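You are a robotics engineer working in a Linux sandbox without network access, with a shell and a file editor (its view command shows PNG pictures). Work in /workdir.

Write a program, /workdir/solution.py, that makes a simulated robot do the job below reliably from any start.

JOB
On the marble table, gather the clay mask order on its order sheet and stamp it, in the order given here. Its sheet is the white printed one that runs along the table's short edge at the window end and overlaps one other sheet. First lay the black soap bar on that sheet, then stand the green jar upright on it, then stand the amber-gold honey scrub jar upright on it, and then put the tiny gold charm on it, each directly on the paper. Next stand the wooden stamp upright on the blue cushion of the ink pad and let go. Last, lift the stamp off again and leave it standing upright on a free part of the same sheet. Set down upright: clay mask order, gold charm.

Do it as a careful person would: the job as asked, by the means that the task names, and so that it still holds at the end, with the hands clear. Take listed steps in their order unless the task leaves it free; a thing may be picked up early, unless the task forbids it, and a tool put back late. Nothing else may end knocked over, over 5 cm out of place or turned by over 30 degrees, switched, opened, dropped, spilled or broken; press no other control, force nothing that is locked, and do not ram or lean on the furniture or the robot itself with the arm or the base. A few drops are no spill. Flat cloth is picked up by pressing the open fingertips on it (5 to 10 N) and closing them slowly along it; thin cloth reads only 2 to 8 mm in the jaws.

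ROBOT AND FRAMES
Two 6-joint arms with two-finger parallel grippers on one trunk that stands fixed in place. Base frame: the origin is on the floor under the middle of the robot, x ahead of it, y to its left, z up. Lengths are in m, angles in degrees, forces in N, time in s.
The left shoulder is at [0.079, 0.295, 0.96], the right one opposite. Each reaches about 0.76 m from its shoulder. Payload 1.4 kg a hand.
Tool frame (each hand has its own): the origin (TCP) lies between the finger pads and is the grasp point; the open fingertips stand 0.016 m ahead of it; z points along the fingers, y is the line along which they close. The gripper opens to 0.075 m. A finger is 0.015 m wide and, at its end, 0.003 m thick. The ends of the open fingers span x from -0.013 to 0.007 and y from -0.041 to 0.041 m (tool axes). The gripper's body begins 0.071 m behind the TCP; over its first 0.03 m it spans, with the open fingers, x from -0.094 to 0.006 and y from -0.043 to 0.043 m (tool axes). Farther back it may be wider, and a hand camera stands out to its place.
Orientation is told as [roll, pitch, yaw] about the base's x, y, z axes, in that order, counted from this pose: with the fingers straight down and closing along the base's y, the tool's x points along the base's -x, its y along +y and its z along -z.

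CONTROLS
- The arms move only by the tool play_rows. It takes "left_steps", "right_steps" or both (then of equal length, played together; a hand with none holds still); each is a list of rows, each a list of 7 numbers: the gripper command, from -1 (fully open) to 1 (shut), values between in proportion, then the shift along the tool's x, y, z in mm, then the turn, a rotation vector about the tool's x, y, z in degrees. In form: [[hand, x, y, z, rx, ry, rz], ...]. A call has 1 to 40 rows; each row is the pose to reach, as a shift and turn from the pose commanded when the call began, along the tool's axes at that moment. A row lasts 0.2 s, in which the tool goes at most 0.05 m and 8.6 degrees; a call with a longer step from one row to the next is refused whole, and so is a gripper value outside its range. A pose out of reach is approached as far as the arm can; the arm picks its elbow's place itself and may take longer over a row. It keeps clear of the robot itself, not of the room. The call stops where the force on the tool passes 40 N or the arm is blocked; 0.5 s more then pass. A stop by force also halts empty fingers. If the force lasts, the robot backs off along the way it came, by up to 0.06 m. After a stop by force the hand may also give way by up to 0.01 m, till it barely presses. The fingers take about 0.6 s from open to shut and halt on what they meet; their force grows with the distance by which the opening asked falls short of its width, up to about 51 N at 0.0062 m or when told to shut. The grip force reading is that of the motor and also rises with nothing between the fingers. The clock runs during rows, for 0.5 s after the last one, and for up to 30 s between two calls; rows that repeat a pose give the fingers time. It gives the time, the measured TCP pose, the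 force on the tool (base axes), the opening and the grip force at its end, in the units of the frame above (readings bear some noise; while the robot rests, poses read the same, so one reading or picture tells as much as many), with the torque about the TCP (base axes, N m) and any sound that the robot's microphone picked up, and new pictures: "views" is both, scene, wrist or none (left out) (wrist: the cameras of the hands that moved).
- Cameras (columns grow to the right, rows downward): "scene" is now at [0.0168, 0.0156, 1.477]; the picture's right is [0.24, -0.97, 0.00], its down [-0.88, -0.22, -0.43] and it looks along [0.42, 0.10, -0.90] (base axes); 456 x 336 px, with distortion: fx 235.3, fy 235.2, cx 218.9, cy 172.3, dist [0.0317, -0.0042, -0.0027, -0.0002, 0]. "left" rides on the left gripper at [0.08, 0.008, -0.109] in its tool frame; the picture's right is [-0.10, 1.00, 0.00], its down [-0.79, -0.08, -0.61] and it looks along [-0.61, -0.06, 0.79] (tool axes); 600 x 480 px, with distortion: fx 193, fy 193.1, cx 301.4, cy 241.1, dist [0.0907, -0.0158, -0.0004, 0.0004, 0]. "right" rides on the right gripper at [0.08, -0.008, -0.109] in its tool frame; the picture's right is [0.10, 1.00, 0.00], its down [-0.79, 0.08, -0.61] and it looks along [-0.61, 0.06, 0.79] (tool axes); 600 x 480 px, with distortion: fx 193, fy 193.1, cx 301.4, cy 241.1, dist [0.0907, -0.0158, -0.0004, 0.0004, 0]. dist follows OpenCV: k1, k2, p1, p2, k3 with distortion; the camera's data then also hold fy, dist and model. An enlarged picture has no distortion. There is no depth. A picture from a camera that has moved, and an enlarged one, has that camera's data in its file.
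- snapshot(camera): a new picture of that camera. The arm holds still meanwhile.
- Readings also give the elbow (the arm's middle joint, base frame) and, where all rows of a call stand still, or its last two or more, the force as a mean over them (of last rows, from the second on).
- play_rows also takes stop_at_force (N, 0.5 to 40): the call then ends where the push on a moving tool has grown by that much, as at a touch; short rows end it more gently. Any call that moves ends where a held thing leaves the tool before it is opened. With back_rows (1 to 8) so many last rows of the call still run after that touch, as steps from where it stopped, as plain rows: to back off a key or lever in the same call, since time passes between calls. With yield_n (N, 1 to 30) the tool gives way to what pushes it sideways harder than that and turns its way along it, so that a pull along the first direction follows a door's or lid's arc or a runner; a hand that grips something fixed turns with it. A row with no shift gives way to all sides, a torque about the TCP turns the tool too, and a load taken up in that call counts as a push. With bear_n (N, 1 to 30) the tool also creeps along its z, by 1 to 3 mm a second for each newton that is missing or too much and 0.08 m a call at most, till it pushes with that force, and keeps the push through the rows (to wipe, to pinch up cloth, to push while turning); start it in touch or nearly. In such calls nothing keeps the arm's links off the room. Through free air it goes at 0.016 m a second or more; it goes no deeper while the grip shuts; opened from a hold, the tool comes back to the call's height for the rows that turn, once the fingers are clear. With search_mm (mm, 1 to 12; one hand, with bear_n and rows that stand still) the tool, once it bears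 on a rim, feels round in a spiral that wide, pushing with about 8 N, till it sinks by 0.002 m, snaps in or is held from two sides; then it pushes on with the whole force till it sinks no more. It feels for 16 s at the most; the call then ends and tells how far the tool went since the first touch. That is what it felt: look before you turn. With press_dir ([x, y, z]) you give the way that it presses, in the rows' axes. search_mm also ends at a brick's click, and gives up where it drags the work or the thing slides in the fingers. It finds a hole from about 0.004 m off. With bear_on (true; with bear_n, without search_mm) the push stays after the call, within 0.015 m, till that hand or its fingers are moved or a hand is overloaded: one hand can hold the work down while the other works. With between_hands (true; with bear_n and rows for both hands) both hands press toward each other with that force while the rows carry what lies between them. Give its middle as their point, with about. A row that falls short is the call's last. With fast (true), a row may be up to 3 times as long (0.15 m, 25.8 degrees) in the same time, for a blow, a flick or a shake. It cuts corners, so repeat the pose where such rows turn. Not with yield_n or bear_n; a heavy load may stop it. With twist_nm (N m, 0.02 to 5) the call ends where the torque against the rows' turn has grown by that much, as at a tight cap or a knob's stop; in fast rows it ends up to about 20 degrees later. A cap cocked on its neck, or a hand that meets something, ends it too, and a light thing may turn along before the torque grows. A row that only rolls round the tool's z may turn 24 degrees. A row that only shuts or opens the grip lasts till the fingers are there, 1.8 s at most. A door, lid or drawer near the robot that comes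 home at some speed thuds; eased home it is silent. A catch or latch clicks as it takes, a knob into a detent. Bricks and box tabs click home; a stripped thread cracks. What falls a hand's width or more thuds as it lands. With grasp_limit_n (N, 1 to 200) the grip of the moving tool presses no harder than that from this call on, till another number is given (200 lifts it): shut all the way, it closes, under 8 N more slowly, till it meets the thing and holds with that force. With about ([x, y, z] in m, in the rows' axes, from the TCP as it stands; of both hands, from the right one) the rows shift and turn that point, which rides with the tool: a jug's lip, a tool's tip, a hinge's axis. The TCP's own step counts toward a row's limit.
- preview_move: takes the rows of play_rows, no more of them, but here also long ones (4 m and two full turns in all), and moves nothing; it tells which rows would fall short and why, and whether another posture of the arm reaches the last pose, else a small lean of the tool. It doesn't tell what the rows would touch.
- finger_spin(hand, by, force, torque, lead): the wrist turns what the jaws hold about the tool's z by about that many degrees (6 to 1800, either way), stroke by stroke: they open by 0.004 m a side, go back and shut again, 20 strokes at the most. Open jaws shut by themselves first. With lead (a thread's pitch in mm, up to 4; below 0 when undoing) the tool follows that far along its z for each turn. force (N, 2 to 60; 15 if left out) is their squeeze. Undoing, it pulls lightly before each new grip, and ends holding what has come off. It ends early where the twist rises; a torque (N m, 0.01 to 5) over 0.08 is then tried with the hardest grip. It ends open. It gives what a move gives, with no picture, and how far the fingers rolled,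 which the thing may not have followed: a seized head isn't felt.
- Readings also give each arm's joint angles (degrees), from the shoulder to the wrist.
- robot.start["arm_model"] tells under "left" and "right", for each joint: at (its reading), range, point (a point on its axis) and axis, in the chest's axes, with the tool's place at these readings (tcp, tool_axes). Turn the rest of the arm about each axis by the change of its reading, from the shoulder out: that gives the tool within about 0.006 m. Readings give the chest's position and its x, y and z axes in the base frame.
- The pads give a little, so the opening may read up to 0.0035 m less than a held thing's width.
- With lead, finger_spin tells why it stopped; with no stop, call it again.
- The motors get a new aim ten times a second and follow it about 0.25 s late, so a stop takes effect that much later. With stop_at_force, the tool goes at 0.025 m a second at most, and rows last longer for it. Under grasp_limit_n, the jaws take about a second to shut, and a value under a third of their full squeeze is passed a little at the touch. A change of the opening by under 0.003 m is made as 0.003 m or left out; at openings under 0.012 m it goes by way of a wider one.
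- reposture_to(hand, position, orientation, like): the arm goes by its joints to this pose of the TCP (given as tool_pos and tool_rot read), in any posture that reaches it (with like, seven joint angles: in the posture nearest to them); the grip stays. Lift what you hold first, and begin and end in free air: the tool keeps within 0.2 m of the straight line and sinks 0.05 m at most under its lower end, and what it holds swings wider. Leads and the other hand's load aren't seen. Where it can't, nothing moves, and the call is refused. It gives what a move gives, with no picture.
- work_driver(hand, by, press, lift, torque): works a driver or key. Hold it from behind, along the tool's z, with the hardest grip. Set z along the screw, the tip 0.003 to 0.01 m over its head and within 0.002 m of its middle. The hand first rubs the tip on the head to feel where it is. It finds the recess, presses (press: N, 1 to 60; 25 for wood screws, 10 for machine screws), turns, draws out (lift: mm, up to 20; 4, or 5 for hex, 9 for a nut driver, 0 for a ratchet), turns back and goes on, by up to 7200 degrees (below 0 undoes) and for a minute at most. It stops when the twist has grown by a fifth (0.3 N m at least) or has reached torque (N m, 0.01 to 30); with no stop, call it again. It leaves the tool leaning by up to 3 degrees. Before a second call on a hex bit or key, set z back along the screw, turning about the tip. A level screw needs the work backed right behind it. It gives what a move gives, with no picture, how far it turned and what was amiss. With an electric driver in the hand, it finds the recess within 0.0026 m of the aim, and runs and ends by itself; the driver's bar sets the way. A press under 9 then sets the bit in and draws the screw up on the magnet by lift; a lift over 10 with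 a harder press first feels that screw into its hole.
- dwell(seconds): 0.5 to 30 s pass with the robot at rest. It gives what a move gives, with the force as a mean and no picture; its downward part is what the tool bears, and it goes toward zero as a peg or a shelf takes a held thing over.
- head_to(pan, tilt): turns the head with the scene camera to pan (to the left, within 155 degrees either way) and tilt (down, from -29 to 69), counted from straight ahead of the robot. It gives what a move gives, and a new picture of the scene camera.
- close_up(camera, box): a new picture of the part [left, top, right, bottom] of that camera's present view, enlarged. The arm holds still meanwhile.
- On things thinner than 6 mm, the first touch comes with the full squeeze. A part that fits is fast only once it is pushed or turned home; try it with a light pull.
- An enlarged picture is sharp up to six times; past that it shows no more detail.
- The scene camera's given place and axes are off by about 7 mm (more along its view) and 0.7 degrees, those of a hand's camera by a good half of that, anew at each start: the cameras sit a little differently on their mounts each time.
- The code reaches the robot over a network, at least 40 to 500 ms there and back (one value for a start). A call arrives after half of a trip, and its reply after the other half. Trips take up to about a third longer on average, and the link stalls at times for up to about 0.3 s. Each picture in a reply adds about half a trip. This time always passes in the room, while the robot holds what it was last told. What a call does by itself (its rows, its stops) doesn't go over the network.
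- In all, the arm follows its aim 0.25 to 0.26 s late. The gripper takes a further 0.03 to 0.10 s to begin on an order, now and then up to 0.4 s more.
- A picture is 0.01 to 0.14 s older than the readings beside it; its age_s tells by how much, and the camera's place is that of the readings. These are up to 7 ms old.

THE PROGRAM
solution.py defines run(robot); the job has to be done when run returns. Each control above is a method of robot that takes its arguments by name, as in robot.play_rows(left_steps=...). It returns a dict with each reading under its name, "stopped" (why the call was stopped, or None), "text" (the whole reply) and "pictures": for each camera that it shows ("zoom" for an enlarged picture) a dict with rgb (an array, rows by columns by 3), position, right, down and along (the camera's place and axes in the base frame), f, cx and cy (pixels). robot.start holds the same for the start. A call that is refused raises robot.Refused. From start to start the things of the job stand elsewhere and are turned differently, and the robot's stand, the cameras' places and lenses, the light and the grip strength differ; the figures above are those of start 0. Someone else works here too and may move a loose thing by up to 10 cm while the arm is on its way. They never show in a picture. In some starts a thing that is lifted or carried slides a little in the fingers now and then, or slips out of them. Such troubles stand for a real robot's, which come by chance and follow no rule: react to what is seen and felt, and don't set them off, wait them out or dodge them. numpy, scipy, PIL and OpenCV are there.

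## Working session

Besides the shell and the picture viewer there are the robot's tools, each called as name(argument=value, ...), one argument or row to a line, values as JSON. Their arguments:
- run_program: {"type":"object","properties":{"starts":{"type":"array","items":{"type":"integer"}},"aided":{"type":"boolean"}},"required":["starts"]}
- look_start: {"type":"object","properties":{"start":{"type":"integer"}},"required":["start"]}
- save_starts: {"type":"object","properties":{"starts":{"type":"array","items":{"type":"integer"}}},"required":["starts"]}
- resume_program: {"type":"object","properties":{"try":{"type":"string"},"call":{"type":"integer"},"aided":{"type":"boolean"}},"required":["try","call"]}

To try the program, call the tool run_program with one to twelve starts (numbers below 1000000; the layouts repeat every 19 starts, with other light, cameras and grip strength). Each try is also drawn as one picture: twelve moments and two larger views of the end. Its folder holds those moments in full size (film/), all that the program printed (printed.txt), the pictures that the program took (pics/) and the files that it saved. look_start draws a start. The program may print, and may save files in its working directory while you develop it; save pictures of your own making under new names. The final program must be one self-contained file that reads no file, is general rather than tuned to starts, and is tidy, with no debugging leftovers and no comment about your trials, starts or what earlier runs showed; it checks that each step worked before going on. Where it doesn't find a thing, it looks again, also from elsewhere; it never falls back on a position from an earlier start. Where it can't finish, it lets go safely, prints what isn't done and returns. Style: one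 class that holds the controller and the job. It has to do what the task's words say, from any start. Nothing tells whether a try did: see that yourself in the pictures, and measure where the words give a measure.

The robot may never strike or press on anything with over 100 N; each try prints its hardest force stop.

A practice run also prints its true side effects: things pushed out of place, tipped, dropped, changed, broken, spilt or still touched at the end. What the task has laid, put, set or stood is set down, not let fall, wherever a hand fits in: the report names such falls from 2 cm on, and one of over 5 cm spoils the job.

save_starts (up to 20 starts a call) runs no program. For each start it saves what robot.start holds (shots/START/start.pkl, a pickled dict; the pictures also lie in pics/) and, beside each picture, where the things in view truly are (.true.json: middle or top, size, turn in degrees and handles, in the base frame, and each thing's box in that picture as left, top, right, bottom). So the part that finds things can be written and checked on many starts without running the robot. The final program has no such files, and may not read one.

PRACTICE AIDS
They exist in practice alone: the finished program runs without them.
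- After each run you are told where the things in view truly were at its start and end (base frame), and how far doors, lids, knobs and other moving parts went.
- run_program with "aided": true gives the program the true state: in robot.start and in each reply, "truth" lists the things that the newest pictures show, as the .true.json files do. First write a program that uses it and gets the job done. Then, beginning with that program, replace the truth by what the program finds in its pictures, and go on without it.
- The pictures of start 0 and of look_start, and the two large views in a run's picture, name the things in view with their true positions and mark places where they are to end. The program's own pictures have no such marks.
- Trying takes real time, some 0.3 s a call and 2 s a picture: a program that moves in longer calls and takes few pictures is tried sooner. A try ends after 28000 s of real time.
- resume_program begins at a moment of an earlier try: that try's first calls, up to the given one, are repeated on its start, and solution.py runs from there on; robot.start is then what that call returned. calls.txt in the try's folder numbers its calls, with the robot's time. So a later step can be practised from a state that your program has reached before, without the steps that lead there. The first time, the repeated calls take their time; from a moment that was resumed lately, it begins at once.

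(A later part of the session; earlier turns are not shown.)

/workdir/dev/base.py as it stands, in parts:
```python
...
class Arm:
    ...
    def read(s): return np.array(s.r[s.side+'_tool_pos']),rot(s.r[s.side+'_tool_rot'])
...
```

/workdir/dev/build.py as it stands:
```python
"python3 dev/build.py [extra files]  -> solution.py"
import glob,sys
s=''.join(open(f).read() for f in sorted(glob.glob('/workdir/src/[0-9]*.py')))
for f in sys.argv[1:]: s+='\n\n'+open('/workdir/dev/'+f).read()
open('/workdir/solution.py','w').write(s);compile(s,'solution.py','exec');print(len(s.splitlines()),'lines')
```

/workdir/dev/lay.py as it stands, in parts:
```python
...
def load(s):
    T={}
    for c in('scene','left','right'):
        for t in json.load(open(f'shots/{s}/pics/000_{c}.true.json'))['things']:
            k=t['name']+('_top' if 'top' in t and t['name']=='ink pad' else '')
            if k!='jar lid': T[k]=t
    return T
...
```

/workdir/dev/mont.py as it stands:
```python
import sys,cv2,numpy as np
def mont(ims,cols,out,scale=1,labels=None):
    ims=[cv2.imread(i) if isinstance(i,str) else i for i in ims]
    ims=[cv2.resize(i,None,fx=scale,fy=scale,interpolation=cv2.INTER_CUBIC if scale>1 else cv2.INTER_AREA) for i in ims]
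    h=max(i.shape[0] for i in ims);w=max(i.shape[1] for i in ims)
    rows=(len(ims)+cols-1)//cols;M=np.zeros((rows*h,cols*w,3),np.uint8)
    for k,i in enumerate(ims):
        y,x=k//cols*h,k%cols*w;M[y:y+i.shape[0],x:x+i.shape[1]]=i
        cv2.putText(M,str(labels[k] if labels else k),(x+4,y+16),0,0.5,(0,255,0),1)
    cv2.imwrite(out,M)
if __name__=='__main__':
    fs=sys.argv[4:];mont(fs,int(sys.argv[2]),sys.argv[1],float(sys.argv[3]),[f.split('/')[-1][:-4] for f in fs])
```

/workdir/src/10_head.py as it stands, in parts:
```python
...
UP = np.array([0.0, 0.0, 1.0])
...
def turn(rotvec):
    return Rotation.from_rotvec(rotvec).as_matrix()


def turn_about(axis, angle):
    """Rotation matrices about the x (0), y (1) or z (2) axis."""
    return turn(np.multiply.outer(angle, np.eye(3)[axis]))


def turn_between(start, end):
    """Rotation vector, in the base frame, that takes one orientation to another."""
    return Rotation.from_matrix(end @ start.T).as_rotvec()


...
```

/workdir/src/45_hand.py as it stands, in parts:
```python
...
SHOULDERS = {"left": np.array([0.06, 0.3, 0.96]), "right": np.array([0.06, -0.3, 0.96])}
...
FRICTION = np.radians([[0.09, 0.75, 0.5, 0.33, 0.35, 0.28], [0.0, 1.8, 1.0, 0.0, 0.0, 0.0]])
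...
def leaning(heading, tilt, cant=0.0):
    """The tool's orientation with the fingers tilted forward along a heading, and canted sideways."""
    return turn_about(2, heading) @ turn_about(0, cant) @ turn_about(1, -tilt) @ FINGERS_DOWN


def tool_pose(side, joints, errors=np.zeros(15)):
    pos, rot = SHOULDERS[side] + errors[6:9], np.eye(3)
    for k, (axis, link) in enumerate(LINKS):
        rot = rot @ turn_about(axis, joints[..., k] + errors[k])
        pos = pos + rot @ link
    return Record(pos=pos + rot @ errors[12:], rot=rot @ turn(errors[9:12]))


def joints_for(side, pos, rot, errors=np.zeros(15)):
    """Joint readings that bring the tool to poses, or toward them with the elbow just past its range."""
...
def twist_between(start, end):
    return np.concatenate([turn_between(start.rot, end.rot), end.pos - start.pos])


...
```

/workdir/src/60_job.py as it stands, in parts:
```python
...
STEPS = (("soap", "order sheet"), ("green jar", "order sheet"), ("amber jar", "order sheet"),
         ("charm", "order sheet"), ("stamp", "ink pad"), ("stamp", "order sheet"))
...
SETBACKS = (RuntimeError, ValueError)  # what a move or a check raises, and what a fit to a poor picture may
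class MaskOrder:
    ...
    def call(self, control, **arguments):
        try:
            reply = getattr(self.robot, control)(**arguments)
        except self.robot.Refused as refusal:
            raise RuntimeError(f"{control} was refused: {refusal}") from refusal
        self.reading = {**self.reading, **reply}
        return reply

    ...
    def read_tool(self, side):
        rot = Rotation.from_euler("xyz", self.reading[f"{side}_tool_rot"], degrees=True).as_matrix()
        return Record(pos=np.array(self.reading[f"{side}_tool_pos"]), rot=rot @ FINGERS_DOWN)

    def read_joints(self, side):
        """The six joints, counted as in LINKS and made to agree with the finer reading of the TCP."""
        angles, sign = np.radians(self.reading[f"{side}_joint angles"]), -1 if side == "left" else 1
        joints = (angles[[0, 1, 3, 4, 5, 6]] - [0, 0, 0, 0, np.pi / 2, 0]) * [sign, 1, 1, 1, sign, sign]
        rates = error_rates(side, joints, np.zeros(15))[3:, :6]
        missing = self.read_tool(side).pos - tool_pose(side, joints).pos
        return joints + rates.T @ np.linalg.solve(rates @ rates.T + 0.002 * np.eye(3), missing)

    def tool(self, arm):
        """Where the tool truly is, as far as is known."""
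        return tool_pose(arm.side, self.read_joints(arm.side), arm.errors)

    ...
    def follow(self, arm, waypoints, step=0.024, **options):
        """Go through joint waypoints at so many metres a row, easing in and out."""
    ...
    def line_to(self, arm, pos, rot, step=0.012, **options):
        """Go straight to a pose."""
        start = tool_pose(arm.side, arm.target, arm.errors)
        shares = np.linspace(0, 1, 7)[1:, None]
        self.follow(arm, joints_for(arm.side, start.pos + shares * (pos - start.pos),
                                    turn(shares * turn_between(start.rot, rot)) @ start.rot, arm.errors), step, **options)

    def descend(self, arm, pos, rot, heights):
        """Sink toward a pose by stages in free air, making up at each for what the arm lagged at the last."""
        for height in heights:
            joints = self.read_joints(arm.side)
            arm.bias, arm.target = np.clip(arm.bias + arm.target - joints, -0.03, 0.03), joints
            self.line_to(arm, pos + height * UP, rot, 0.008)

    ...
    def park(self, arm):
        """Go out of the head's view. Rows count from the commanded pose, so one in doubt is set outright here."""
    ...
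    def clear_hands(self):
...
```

```bash
cd /workdir; cat > /tmp/d.py <<'E'
exec(open('/workdir/dev/lib.py').read())
D=pickle.load(open(sorted(glob.glob('/workdir/runs/*/d.pkl'))[-1],'rb'));g=lambda v:' '.join(f'{x:5.1f}' for x in np.degrees(v[1:4]))
for el in range(6):
    z=np.array([d['e'][2]*1000 for d in D if d['k']%6==el and d['h']<0.02]);print([36,38,42,48,55,70][el],z.mean().round(1),z.std().round(1),np.abs(z).max().round(1))
bad=sorted({d['k'] for d in D if abs(d['e'][2])>0.007 and d['h']<0.02})[:5]
for d in D:
    if d['k'] in bad: print(d['k'],f"{d['h']:.3f} el{np.degrees(d['q1'][2]):.1f} want",g(d['t']-d['q0']),'got',g(d['q1']-d['q0']),'sense',d['s1'][1:4].round(1),'bias',g(d['bias']),'ez %.1f'%(d['e'][2]*1000),'Fz',d['F'][2])
E
python3 /tmp/d.py
```

```text
36 -1.0 8.8 26.5
38 -1.6 6.3 14.2
42 -1.0 6.2 12.4
48 0.2 6.3 16.2
55 0.3 3.7 9.6
70 0.0 1.8 3.6
0 0.035 el35.5 want   3.1   1.8  -4.3 got   2.7   4.5  -5.4 sense [ 1.  1. -1.] bias  -0.6   1.7  -0.6 ez -11.9 Fz -1.2
0 0.016 el30.6 want   2.4  -2.7  -1.0 got   2.8  -4.9  -0.3 sense [ 1. -1. -1.] bias  -0.3  -1.0   0.5 ez 8.9 Fz -1.7
0 0.008 el35.9 want   0.0   3.4  -2.1 got   1.2   5.3  -2.4 sense [ 1.  1. -1.] bias  -0.6   1.3  -0.2 ez -23.8 Fz -0.8
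0 0.003 el35.3 want  -1.3  -0.7  -1.0 got  -3.7  -0.6  -1.8 sense [-1. -1. -1.] bias  -1.7  -0.6   0.0 ez 26.5 Fz -2.3
0 0.000 el36.4 want   2.4   0.6   0.2 got   3.2   1.1   0.8 sense [1.  0.9 1. ] bias   0.7  -0.7   0.9 ez -11.9 Fz 1.7
1 0.035 el31.6 want   5.0  -2.8  -1.4 got   6.5  -4.0  -0.6 sense [ 1. -1. -1.] bias   1.3  -1.7   1.7 ez -10.0 Fz 1.1
1 0.016 el32.6 want   0.1   2.3  -3.4 got   0.9   1.0  -1.8 sense [ 1.  1. -1.] bias  -0.2  -0.5   0.9 ez -3.4 Fz -0.5
1 0.008 el38.2 want  -1.0   3.4  -3.6 got  -2.5   5.7  -4.7 sense [-1.  1. -1.] bias  -1.0   0.9  -0.7 ez 3.9 Fz 0.3
1 0.003 el37.1 want   1.5  -1.1   0.0 got   1.4  -1.1  -0.9 sense [ 1.  -1.  -0.7] bias   0.5  -1.3   0.5 ez 3.0 Fz 0.7
1 0.000 el38.4 want   0.1   0.7   0.3 got   0.9   1.3   1.7 sense [1. 1. 1.] bias   0.6  -1.3   1.4 ez -14.2 Fz 0.1
2 0.035 el32.7 want   3.8  -0.0  -3.3 got   4.2  -0.6  -3.3 sense [ 1. -1. -1.] bias   0.3  -0.5   0.6 ez -0.6 Fz 2.2
2 0.016 el38.3 want  -0.9   5.9  -4.8 got  -0.2   5.6  -3.8 sense [-1.  1. -1.] bias  -0.1   0.1   0.6 ez -7.2 Fz -0.1
2 0.008 el40.9 want  -0.7   2.1  -2.7 got  -1.4   2.6  -2.8 sense [-1.  1. -1.] bias  -0.8   0.4  -0.4 ez 4.4 Fz -1.6
2 0.003 el41.8 want   0.8   0.4  -1.0 got   0.6   0.9  -1.4 sense [ 1.  1. -1.] bias  -0.0  -0.2  -0.3 ez 0.3 Fz 1.3
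2 0.000 el42.0 want   0.3   0.1  -0.1 got   0.7   0.2  -0.3 sense [ 1.  1. -1.] bias   0.2  -0.7   0.2 ez -4.9 Fz 1.4
7 0.035 el34.0 want   4.2  -1.1  -2.8 got   3.3  -0.0  -3.6 sense [ 1. -1. -1.] bias   0.5  -1.1   1.0 ez 2.6 Fz -0.6
7 0.016 el35.2 want   2.1   0.5  -2.0 got   3.0   1.2  -1.8 sense [ 1.  1. -1.] bias   1.3  -1.7   1.7 ez -13.8 Fz -0.4
7 0.008 el35.3 want  -1.0   1.3  -2.2 got  -0.5   0.1  -0.7 sense [-1.  1. -1.] bias   0.5  -1.7   1.5 ez 0.1 Fz -0.8
7 0.003 el37.0 want  -0.4   2.3  -2.6 got  -0.2   1.7  -2.2 sense [-1.  1. -1.] bias   0.1  -0.5  -0.1 ez 1.0 Fz -0.3
7 0.000 el38.5 want  -0.2   1.2  -1.1 got  -0.6   1.4  -1.3 sense [-1.  1. -1.] bias  -0.1   0.0  -0.5 ez 3.4 Fz -0.9
9 0.035 el40.9 want   0.8   5.8  -6.0 got   1.6   5.9  -5.0 sense [ 1.  1. -1.] bias   0.9  -1.7   1.7 ez -11.0 Fz -0.8
9 0.016 el43.5 want  -0.9   4.2  -5.3 got  -0.8   2.6  -4.4 sense [-1.  1. -1.] bias   0.0  -1.7   0.7 ez 8.0 Fz -0.7
9 0.008 el46.7 want   0.2   3.1  -2.6 got   0.7   3.2  -3.2 sense [ 1.  1. -1.] bias  -0.0  -0.1  -0.3 ez -5.6 Fz 1.5
9 0.003 el47.9 want  -0.4   0.7  -0.4 got  -0.9   1.2  -0.5 sense [-1.  1. -1.] bias  -0.6  -0.2   0.3 ez 2.4 Fz -0.3
9 0.000 el48.5 want   0.6   0.0  -0.5 got   0.5   0.6  -1.0 sense [ 1.  1. -1.] bias  -0.1  -0.7   0.3 ez -1.9 Fz -0.2
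```

```bash
cd /workdir; cat > dev/exp6.py <<'E'
class Exp(MaskOrder):
    width=0.001
    def commands_for(self, arm, path):
        poses = [arm.command]
        for joints in path:
            arm.sense, arm.target = np.clip(arm.sense + (joints - arm.target) / self.width, -1, 1), joints
            reach = np.linalg.norm((poses[-1].pos - SHOULDERS[arm.side])[:2])
            aim = tool_pose(arm.side, joints + arm.bias + arm.sense * (FRICTION[0] + (reach - 0.5) * FRICTION[1]))
            spin, shift = twist_between(aim, poses[-1]).reshape(2, 3)
            rows = int(max(np.linalg.norm(spin) / 0.145, np.linalg.norm(shift) / 0.048)) + 1
            poses += [Record(pos=aim.pos + share * shift, rot=turn(share * spin) @ aim.rot) for share in np.arange(rows)[::-1] / rows]
        return poses[1:]
    def cart(s,arm,pos,rot,gain=1.0):
        t=s.tool(arm);shift=gain*(pos-t.pos);spin=gain*turn_between(t.rot,rot);n=int(np.linalg.norm(shift)/0.006)+3;c=arm.command
        sh=(1-np.cos(np.pi*(np.arange(n)+1)/n))/2
        rows=[np.hstack([-1,1000*k*shift@c.rot,np.degrees(k*spin@c.rot)]).tolist() for k in sh]
        r=s.call('play_rows',right_steps=rows);arm.command=Record(pos=c.pos+shift,rot=turn(spin)@c.rot);arm.target=s.read_joints('right')
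        if r['stopped'] or 'short by' in r['text']:
            arm.command=s.read_tool('right');arm.command_known=False;raise RuntimeError('short')
    def work(s):
        s.clear_hands();rng=np.random.default_rng(SEED);arm=s.arms[1];res={}
        for k in range(20):
            el=np.radians([37,40,44,50,60][k%5]);rot=leaning(rng.uniform(-0.6,0.6),np.radians(rng.uniform(35,52)));b=rng.uniform(-0.5,0.0)
            P=SHOULDERS['right']+np.outer(np.arange(0.4,0.75,0.0005),[np.cos(b),np.sin(b),0])+[0,0,-0.12]
            rot=turn_about(2,b)@rot;q=joints_for('right',P,np.tile(rot,(len(P),1,1)));pos=P[np.abs(q[:,2]-el).argmin()];dl=rng.normal(0,0.002,3)
            for m in MODES:
                arm.bias=np.zeros(6);s.width=0.001
                try:
                    s.follow(arm,[joints_for('right',pos+0.07*UP-0.05*np.array([np.cos(b),np.sin(b),0]),rot),joints_for('right',pos+0.07*UP,rot)])
                    E=[];stage(s,m,arm,pos+dl+0.035*UP,rot,True)
                    for h in (0.016,0.007,0.0):
                        if m=='old' or s.tool(arm).pos[2]>pos[2]+h+0.0015: stage(s,m,arm,pos+h*UP,rot,False)
                        e=(s.tool(arm).pos-pos-h*UP)*1000;E+=[np.hypot(e[0],e[1]),e[2]]
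                    res.setdefault(m,[]).append(E)
                except SETBACKS as x: print(m,x);s.width=0.001;s.park(arm)
        for k,v in res.items(): v=np.array(v);print(k,'rms z',np.sqrt((v[:,1::2]**2).mean(0)).round(1),'xy',np.percentile(v[:,4],[50,85,100]).round(1),'z',np.sort(v[:,5]).round().astype(int))
        s.done=list(STEPS)
def stage(s,m,arm,pos,rot,first):
    if m=='old': s.descend(arm,pos,rot,[0.0])
    if m=='wide': s.width=0.012;s.descend(arm,pos,rot,[0.0])
    if m=='cart': s.descend(arm,pos,rot,[0.0]) if first else s.cart(arm,pos,rot)
    if m=='nobias+cart': s.line_to(arm,pos,rot,0.008) if first else s.cart(arm,pos,rot)
    if m=='nobias':  s.line_to(arm,pos,rot,0.008) if first else s.descend(arm,pos,rot,[0.0])
def run(robot): Exp(robot).run()
SEED=3;MODES=['old','wide','cart','nobias+cart','nobias']
E
python3 dev/build.py exp6.py
```

```text
1516 lines
```

run_program(
  starts=[209,204],
  aided=true,
)

```text
start 209: the program ran to its end; ended at 918 s after 448 calls; force stops 0; side effects: none; picture: runs/059_start209/film.png
truly, at the start (base frame, m): soap bar middle [0.608, -0.16, 0.772], turned -173.0 degrees; clay mask order sheet middle [0.563, 0.092, 0.76], its own corners [[0.536, 0.272, 0.76], [0.385, 0.126, 0.76], [0.591, -0.088, 0.76], [0.742, 0.058, 0.76]], 100% lying open; clay mask jar middle [0.46, -0.021, 0.784], turned -135.0 degrees; scrub jar middle [0.396, 0.043, 0.786], turned -135.0 degrees; rubber stamp middle [0.45, 0.252, 0.798], turned -35.0 degrees; ink pad top [0.347, 0.137, 0.774], turned 53.0 degrees; ink pad middle [0.318, 0.158, 0.768], turned 53.0 degrees; jar lid middle [0.396, 0.043, 0.809], turned -135.0 degrees; jar lid middle [0.46, -0.021, 0.805], turned -135.0 degrees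; jar lid middle [0.456, 0.407, 0.807], turned -120.0 degrees; cream jar middle [0.456, 0.407, 0.785], turned -120.0 degrees
truly, at the end (base frame, m): soap bar middle [0.608, -0.16, 0.772], turned -173.0 degrees; clay mask order sheet middle [0.563, 0.092, 0.76], its own corners [[0.536, 0.272, 0.76], [0.385, 0.126, 0.76], [0.591, -0.088, 0.76], [0.742, 0.058, 0.76]], 100% lying open; clay mask jar middle [0.46, -0.021, 0.784], turned -135.0 degrees; scrub jar middle [0.396, 0.043, 0.786], turned -135.0 degrees; rubber stamp middle [0.45, 0.252, 0.798], turned -35.0 degrees; ink pad top [0.347, 0.137, 0.774], turned 53.0 degrees; jar lid middle [0.456, 0.407, 0.807], turned -120.0 degrees; cream jar middle [0.456, 0.407, 0.785], turned -120.0 degrees; packed mailer middle [0.855, -0.125, 0.782], turned -135.0 degrees; ink pad middle [0.318, 0.158, 0.768], turned 53.0 degrees
old rms z [8.2 7.5 7.2] xy [2.  5.1 6.8] z [-18 -12 -11  -9  -7  -7  -7  -6  -5  -3  -2  -2  -2  -1   0   1   1   5
   6  10]
wide rms z [7.2 6.7 3.9] xy [1.4 3.1 7. ] z [-5 -5 -4 -4 -4 -3 -3 -3 -2 -2 -1  0  0  0  1  1  2  4  7 10]
cart rms z [9.6 6.7 7. ] xy [1.6 4.4 6.4] z [-18 -13 -11 -10  -9  -6  -5  -5  -1  -1   0   0   1   1   1   2   3   3
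   4   4]
nobias+cart rms z [10.5  9.2  5.4] xy [2.9 5.  5.7] z [-12 -11  -9  -4  -4  -3  -2  -2  -2  -2  -1  -1   0   0   0   1   2   5
   7   9]
nobias rms z [8.6 6.3 4.8] xy [2.3 3.8 5.7] z [-7 -4 -4 -3 -3 -3 -3 -2 -2 -2  0  1  2  2  3  4  4  6  8 14]

start 204: the program ran to its end; ended at 883 s after 489 calls; force stops 0; side effects: none; picture: runs/059_start204/film.png
truly, at the start (base frame, m): soap bar middle [0.69, -0.313, 0.772], turned 134.0 degrees; clay mask order sheet middle [0.599, -0.014, 0.76], its own corners [[0.571, 0.165, 0.76], [0.42, 0.02, 0.76], [0.626, -0.194, 0.76], [0.777, -0.048, 0.76]], 100% lying open; clay mask jar middle [0.495, -0.127, 0.784], turned -135.0 degrees; scrub jar middle [0.431, -0.064, 0.786], turned -135.0 degrees; small gold charm middle [0.701, -0.18, 0.769], turned 96.0 degrees; rubber stamp middle [0.416, 0.25, 0.798], turned 125.0 degrees; ink pad top [0.244, 0.153, 0.774], turned -105.0 degrees; ink pad middle [0.279, 0.144, 0.768], turned -105.0 degrees; jar lid middle [0.431, -0.064, 0.809], turned -135.0 degrees; jar lid middle [0.495, -0.127, 0.805], turned -135.0 degrees; jar lid middle [0.491, 0.301, 0.807], turned -120.0 degrees; cream jar middle [0.491, 0.301, 0.785], turned -120.0 degrees
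truly, at the end (base frame, m): soap bar middle [0.69, -0.313, 0.772], turned 134.0 degrees; clay mask order sheet middle [0.599, -0.014, 0.76], its own corners [[0.571, 0.165, 0.76], [0.42, 0.02, 0.76], [0.626, -0.194, 0.76], [0.777, -0.048, 0.76]], 100% lying open; clay mask jar middle [0.495, -0.127, 0.784], turned -135.0 degrees; scrub jar middle [0.431, -0.064, 0.786], turned -135.0 degrees; rubber stamp middle [0.416, 0.25, 0.798], turned 125.0 degrees; ink pad top [0.244, 0.153, 0.774], turned -105.0 degrees; packed mailer middle [0.89, -0.231, 0.782], turned -135.0 degrees; jar lid middle [0.495, -0.127, 0.805], turned -135.0 degrees; jar lid middle [0.491, 0.301, 0.807], turned -120.0 degrees; cream jar middle [0.491, 0.301, 0.785], turned -120.0 degrees; ink pad middle [0.279, 0.144, 0.768], turned -105.0 degrees
old rms z [8.1 5.2 5. ] xy [1.2 3.3 5.1] z [-13  -4  -2  -2  -1  -1  -1  -1   0   1   1   2   2   3   4   5   5   6
   7  12]
wide rms z [5.2 3.9 2. ] xy [1.2 2.1 7.6] z [-4 -4 -3 -2 -1 -1 -1 -1 -1  0  0  0  0  0  0  2  2  2  2  2]
cart rms z [4.6 2.3 2. ] xy [1.  1.5 3.9] z [-4 -4 -2 -2 -2 -1 -1  0  0  0  0  0  1  1  1  2  2  2  2  4]
nobias+cart rms z [2.9 2.3 3.1] xy [1.  1.9 3.9] z [-7 -4 -3 -3 -2 -1 -1 -1 -1  1  1  1  2  2  3  3  3  4  4  5]
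nobias rms z [7.6 6.4 4.5] xy [1.4 2.6 5.2] z [-10  -9  -5  -4  -4  -3  -2  -2  -1   0   0   0   1   1   1   1   2   3
   5  11]
```

```bash
cd /workdir; ls; ls src dev; wc -l src/*; cat src/10_head.py
```

```text
dev
pics
runs
shots
solution.py
src
src_bak1
src_bak2
src_bak3
src_bak4
src_bak5
src_bak6
start0
v
dev:
bad1.pkl
bad2.pkl
base.py
brief.sh
build.py
camerr.py
crop.py
cropat.py
dbg.py
drops.py
e1.py
e2.py
e3.py
e4.py
e5.py
e6.py
err19.pkl
err4.pkl
err7.pkl
exp.py
exp2.py
exp3.py
exp4.py
exp5.py
exp6.py
expo.py
expsum.py
feas.py
held1.pkl
held2.pkl
held_053_start200.pkl
held_053_start201.pkl
held_053_start202.pkl
held_053_start203.pkl
held_053_start204.pkl
held_053_start205.pkl
held_053_start206.pkl
held_053_start207.pkl
held_053_start208.pkl
held_053_start209.pkl
inhand.py
judge.py
kin0.py
lay.py
lib.py
map_008_start1.pkl
map_008_start11.pkl
map_008_start12.pkl
map_008_start15.pkl
map_008_start19.pkl
map_008_start7.pkl
mont.py
ov.py
rec.py
rel.py
rep.py
sheet.py
slip.py
states.pkl
states.py
sub.py
t1.py
t10.py
t11.py
t12.py
t13.py
t14.py
t15.py
t16.py
t17.py
t2.py
t3.py
t4.py
t5.py
t6.py
t7.py
t8.py
t9.py
tips.py
track.py
truths.pkl
worlds.py
x_creep.py
x_drop.py
x_search.py
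x_slack.py
x_soap.py
x_soap2.py
x_soap3.py

src:
10_head.py
20_shapes.py
30_vision.py
40_find.py
45_hand.py
50_plan.py
60_job.py
   74 src/10_head.py
  102 src/20_shapes.py
  258 src/30_vision.py
  171 src/40_find.py
  117 src/45_hand.py
  183 src/50_plan.py
  564 src/60_job.py
 1469 total
"""Gather the clay mask order on its order sheet, ink the stamp and stand it on the sheet.

The head camera maps the table. Each hand camera is matched against that map to learn where
its hand truly is, because the joint readings are off by degrees. Grips and set-down places
are chosen together, so that the hand and its low-hanging camera stay clear of everything.
"""
import itertools
from types import SimpleNamespace as Record

import cv2
import numpy as np
from scipy.spatial import ConvexHull
from scipy.spatial.transform import Rotation

TABLE_Z = 0.76
TABLE_SIZE = (2.2, 1.156, 0.025)
UP = np.array([0.0, 0.0, 1.0])
FINGERS_DOWN = np.diag([-1.0, 1.0, -1.0])


# ---------------------------------------------------------------- geometry

def unit(v):
    return v / np.maximum(np.linalg.norm(v, axis=-1, keepdims=True), 1e-12)


def turn(rotvec):
    return Rotation.from_rotvec(rotvec).as_matrix()


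def turn_about(axis, angle):
    """Rotation matrices about the x (0), y (1) or z (2) axis."""
    return turn(np.multiply.outer(angle, np.eye(3)[axis]))


def turn_between(start, end):
    """Rotation vector, in the base frame, that takes one orientation to another."""
    return Rotation.from_matrix(end @ start.T).as_rotvec()


def yaw_of(rot):
    return np.arctan2(rot[1, 0], rot[0, 0])


def wrap(angle, period=2 * np.pi):
    return (angle + period / 2) % period - period / 2


def grid(*axes):
    return np.stack(np.meshgrid(*axes, indexing="ij"), -1).reshape(-1, len(axes))


def on_table(xy, height=0.0):
    xy = np.asarray(xy, float)[..., :2]
    return np.concatenate([xy, np.full(xy.shape[:-1] + (1,), TABLE_Z + height)], -1)


def to_world(body, points):
    return points @ body.rot.T + body.pos


def to_local(body, points):
    return (points - body.pos) @ body.rot


def carried(motion, body):
    """A copy of a body, taken along by a rigid motion."""
    return Record(**{**vars(body), "pos": to_world(motion, body.pos), "rot": motion.rot @ body.rot})


def motion_between(start, end):
    rot = end.rot @ start.rot.T
    return Record(pos=end.pos - rot @ start.pos, rot=rot)
```

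```bash
cd /workdir; cat src/45_hand.py
```

```text
# ---------------------------------------------------------------- the arms and hands

SHOULDERS = {"left": np.array([0.06, 0.3, 0.96]), "right": np.array([0.06, -0.3, 0.96])}
# For heading, shoulder, elbow and the three wrist joints: the axis, and the link that follows.
LINKS = ((2, (0.02, 0.0, 0.0)), (1, (0.0, 0.0, 0.264)), (1, (-0.06, 0.0, 0.245)),
         (1, (0.0, 0.0, 0.074)), (0, (0.0, 0.0, 0.0)), (2, (0.044, 0.0, 0.1663)))
STRAIGHT_ELBOW = np.arctan2(0.06, 0.245)
JOINT_RANGES = np.radians([[-140, -85, 34, -86, -86, -116], [140, 115, 170, 86, 86, 116]])
# How far friction leaves each joint behind its command: at half a metre of reach, and per metre more.
FRICTION = np.radians([[0.09, 0.75, 0.5, 0.33, 0.35, 0.28], [0.0, 1.8, 1.0, 0.0, 0.0, 0.0]])
# What the readings miss: six joint offsets, a shift of the whole arm, a turn and a shift of the hand.
ERROR_SPREAD = np.array([0.015, 0.025, 0.025, 0.07, 0.03, 0.04] + [0.008] * 3 + [0.008] * 3 + [0.003] * 3)
ERROR_DRIFT = np.array([0.002, 0.003, 0.003, 0.005, 0.004, 0.004] + [0.001] * 3 + [0.002] * 3 + [0.0005] * 3)
FULL_OPENING = 0.075
FINGERTIP = np.array([0.0065, 0.0017, 0.0141])  # the tip of its silhouette in the tool frame, with y counted from the pad
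# Sections of a finger: z, x of its back edge, thickness.
FINGER = ((0.016, -0.007, 0.003), (0.006, -0.014, 0.005), (-0.005, -0.023, 0.008), (-0.017, -0.033, 0.014),
          (-0.03, -0.046, 0.021), (-0.046, -0.094, 0.027), (-0.062, -0.094, 0.03))


def leaning(heading, tilt, cant=0.0):
    """The tool's orientation with the fingers tilted forward along a heading, and canted sideways."""
    return turn_about(2, heading) @ turn_about(0, cant) @ turn_about(1, -tilt) @ FINGERS_DOWN


def tool_pose(side, joints, errors=np.zeros(15)):
    pos, rot = SHOULDERS[side] + errors[6:9], np.eye(3)
    for k, (axis, link) in enumerate(LINKS):
        rot = rot @ turn_about(axis, joints[..., k] + errors[k])
        pos = pos + rot @ link
    return Record(pos=pos + rot @ errors[12:], rot=rot @ turn(errors[9:12]))


def joints_for(side, pos, rot, errors=np.zeros(15)):
    """Joint readings that bring the tool to poses, or toward them with the elbow just past its range."""
    rot = rot @ turn(-errors[9:12])
    wrist = pos - rot @ (errors[12:] + LINKS[5][1]) - SHOULDERS[side] - errors[6:9]
    heading = np.arctan2(wrist[..., 1], wrist[..., 0])
    local = turn_about(2, -heading) @ rot
    pitch = np.arctan2(local[..., 0, 2], local[..., 2, 2]) % (2 * np.pi)
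    out = np.hypot(wrist[..., 0], wrist[..., 1]) - LINKS[0][1][0] - LINKS[3][1][2] * np.sin(pitch)
    up = wrist[..., 2] - LINKS[3][1][2] * np.cos(pitch)
    upper, lower = np.linalg.norm([LINKS[1][1], LINKS[2][1]], axis=1)
    bend = np.arccos(np.clip((out ** 2 + up ** 2 - upper ** 2 - lower ** 2) / (2 * upper * lower), -1, 1))
    bend = np.maximum(bend, JOINT_RANGES[0, 2] - 0.02 - STRAIGHT_ELBOW + errors[2])
    shoulder = np.arctan2(out, up) - np.arctan2(lower * np.sin(bend), upper + lower * np.cos(bend))
    elbow = bend + STRAIGHT_ELBOW
    return np.stack([heading, shoulder, elbow, pitch - shoulder - elbow, -np.arcsin(np.clip(local[..., 1, 2], -1, 1)),
                     np.arctan2(local[..., 1, 0], local[..., 1, 1])], -1) - errors[:6]


def joint_margin(joints):
    return np.minimum(joints - JOINT_RANGES[0], JOINT_RANGES[1] - joints).min(-1)


def twist_between(start, end):
    return np.concatenate([turn_between(start.rot, end.rot), end.pos - start.pos])


def error_rates(side, joints, errors):
    """How the tool turns and shifts with each of the errors; the first six are also the joints' rates."""
    pose = tool_pose(side, joints, errors)
    return np.transpose([twist_between(pose, tool_pose(side, joints, errors + 1e-5 * step)) / 1e-5
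                         for step in np.eye(len(errors))])


def finger_points(opening, side):
    return np.array([(x, side * (opening / 2 + y), z) for z, back, thickness in FINGER for y in (0.0, thickness)
                     for x in np.linspace(back, 0.0065, 2 + int(-back / 0.025))])


def hand_balls(opening):
    """The hand as balls in the tool frame: x, y, z and radius."""
    palm = grid(np.linspace(-0.094, 0.006, 5), np.linspace(-0.043, 0.043, 5), [-0.071])
    points = np.vstack([finger_points(opening, -1), finger_points(opening, 1), palm])
    camera = [(0.085, y, -0.117, 0.018) for y in (-0.008, 0.008)] + [(x, 0.0, -0.109, 0.008) for x in (0.02, 0.04, 0.06)]
    motors = [(-0.044, 0.0, -0.105, 0.035), (-0.044, 0.0, -0.165, 0.06), (0.03, 0.0, -0.17, 0.03)]
    return np.vstack([np.column_stack([points, np.zeros(len(points))]), camera, motors])


def mask_hand(view, tool, opening):
    """Mark the pixels of a hand camera's view that show the hand itself."""
    for side in (-1, 1):
        finger = finger_points(opening, side)
        for part in (finger[finger[:, 2] > -0.02], finger[finger[:, 2] < -0.01]):
            paint_hull(view.blind, project(view, to_world(tool, part)), 1)
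    paint_hull(view.blind, project(view, to_world(tool, grid((-0.094, 0.008), (-0.05, 0.05), (-0.06, -0.112)))), 1)
    view.blind = cv2.dilate(view.blind, np.ones((7, 7)))


def fingertip_shift(views, mount):
    """Where the TCP is seen in the tool frame, or None: the open fingers are what stays dark in all views."""
    lightness = np.max([view.rgb.mean(-1) for view in views], axis=0)
    camera, zoom, seen = Record(**{**vars(views[0]), **vars(mount)}), 4, []
    tips = np.array([FINGERTIP * [1, side, 1] + [0, side * FULL_OPENING / 2, 0] for side in (-1, 1)])
    for expected in project(camera, tips):
        window = np.dstack(np.meshgrid(*[np.arange(-30, 30, 1 / zoom)] * 2)) + expected
        patch = sample(lightness, window, cv2.INTER_CUBIC)
        dark, light = np.percentile(patch, [2, 60])
        _, labels, stats, _ = cv2.connectedComponentsWithStats((patch < (dark + light) / 2).astype(np.uint8))
        finger = np.bincount(labels[-1], minlength=2)[1:].argmax() + 1
        if light < 1.6 * dark or finger >= len(stats) or stats[finger, cv2.CC_STAT_TOP] == 0:
            return None
        row, below = stats[finger, cv2.CC_STAT_TOP], np.array([1, 4, 8, 12])
        sections = labels[np.minimum(row + zoom * below, len(labels) - 1)] == finger
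        if (np.abs(sections.sum(1) / zoom / (3.3 + below) - 1) > 0.3).any():  # not the taper of a finger
            return None
        seen.append([window[row, sections[0], 0].mean(), window[row, 0, 1] - 0.3])
    shift = np.zeros(3)
    for _ in range(4):
        misfit = (seen - project(camera, tips + shift)).ravel()
        rates = [(project(camera, tips + shift + 1e-5 * axis) - project(camera, tips + shift)).ravel() / 1e-5
                 for axis in np.eye(3)]
        shift += np.linalg.lstsq(np.transpose(rates), misfit, rcond=None)[0]
    return shift if np.abs(misfit).max() < 2.0 and np.linalg.norm(shift) < 0.04 else None
```

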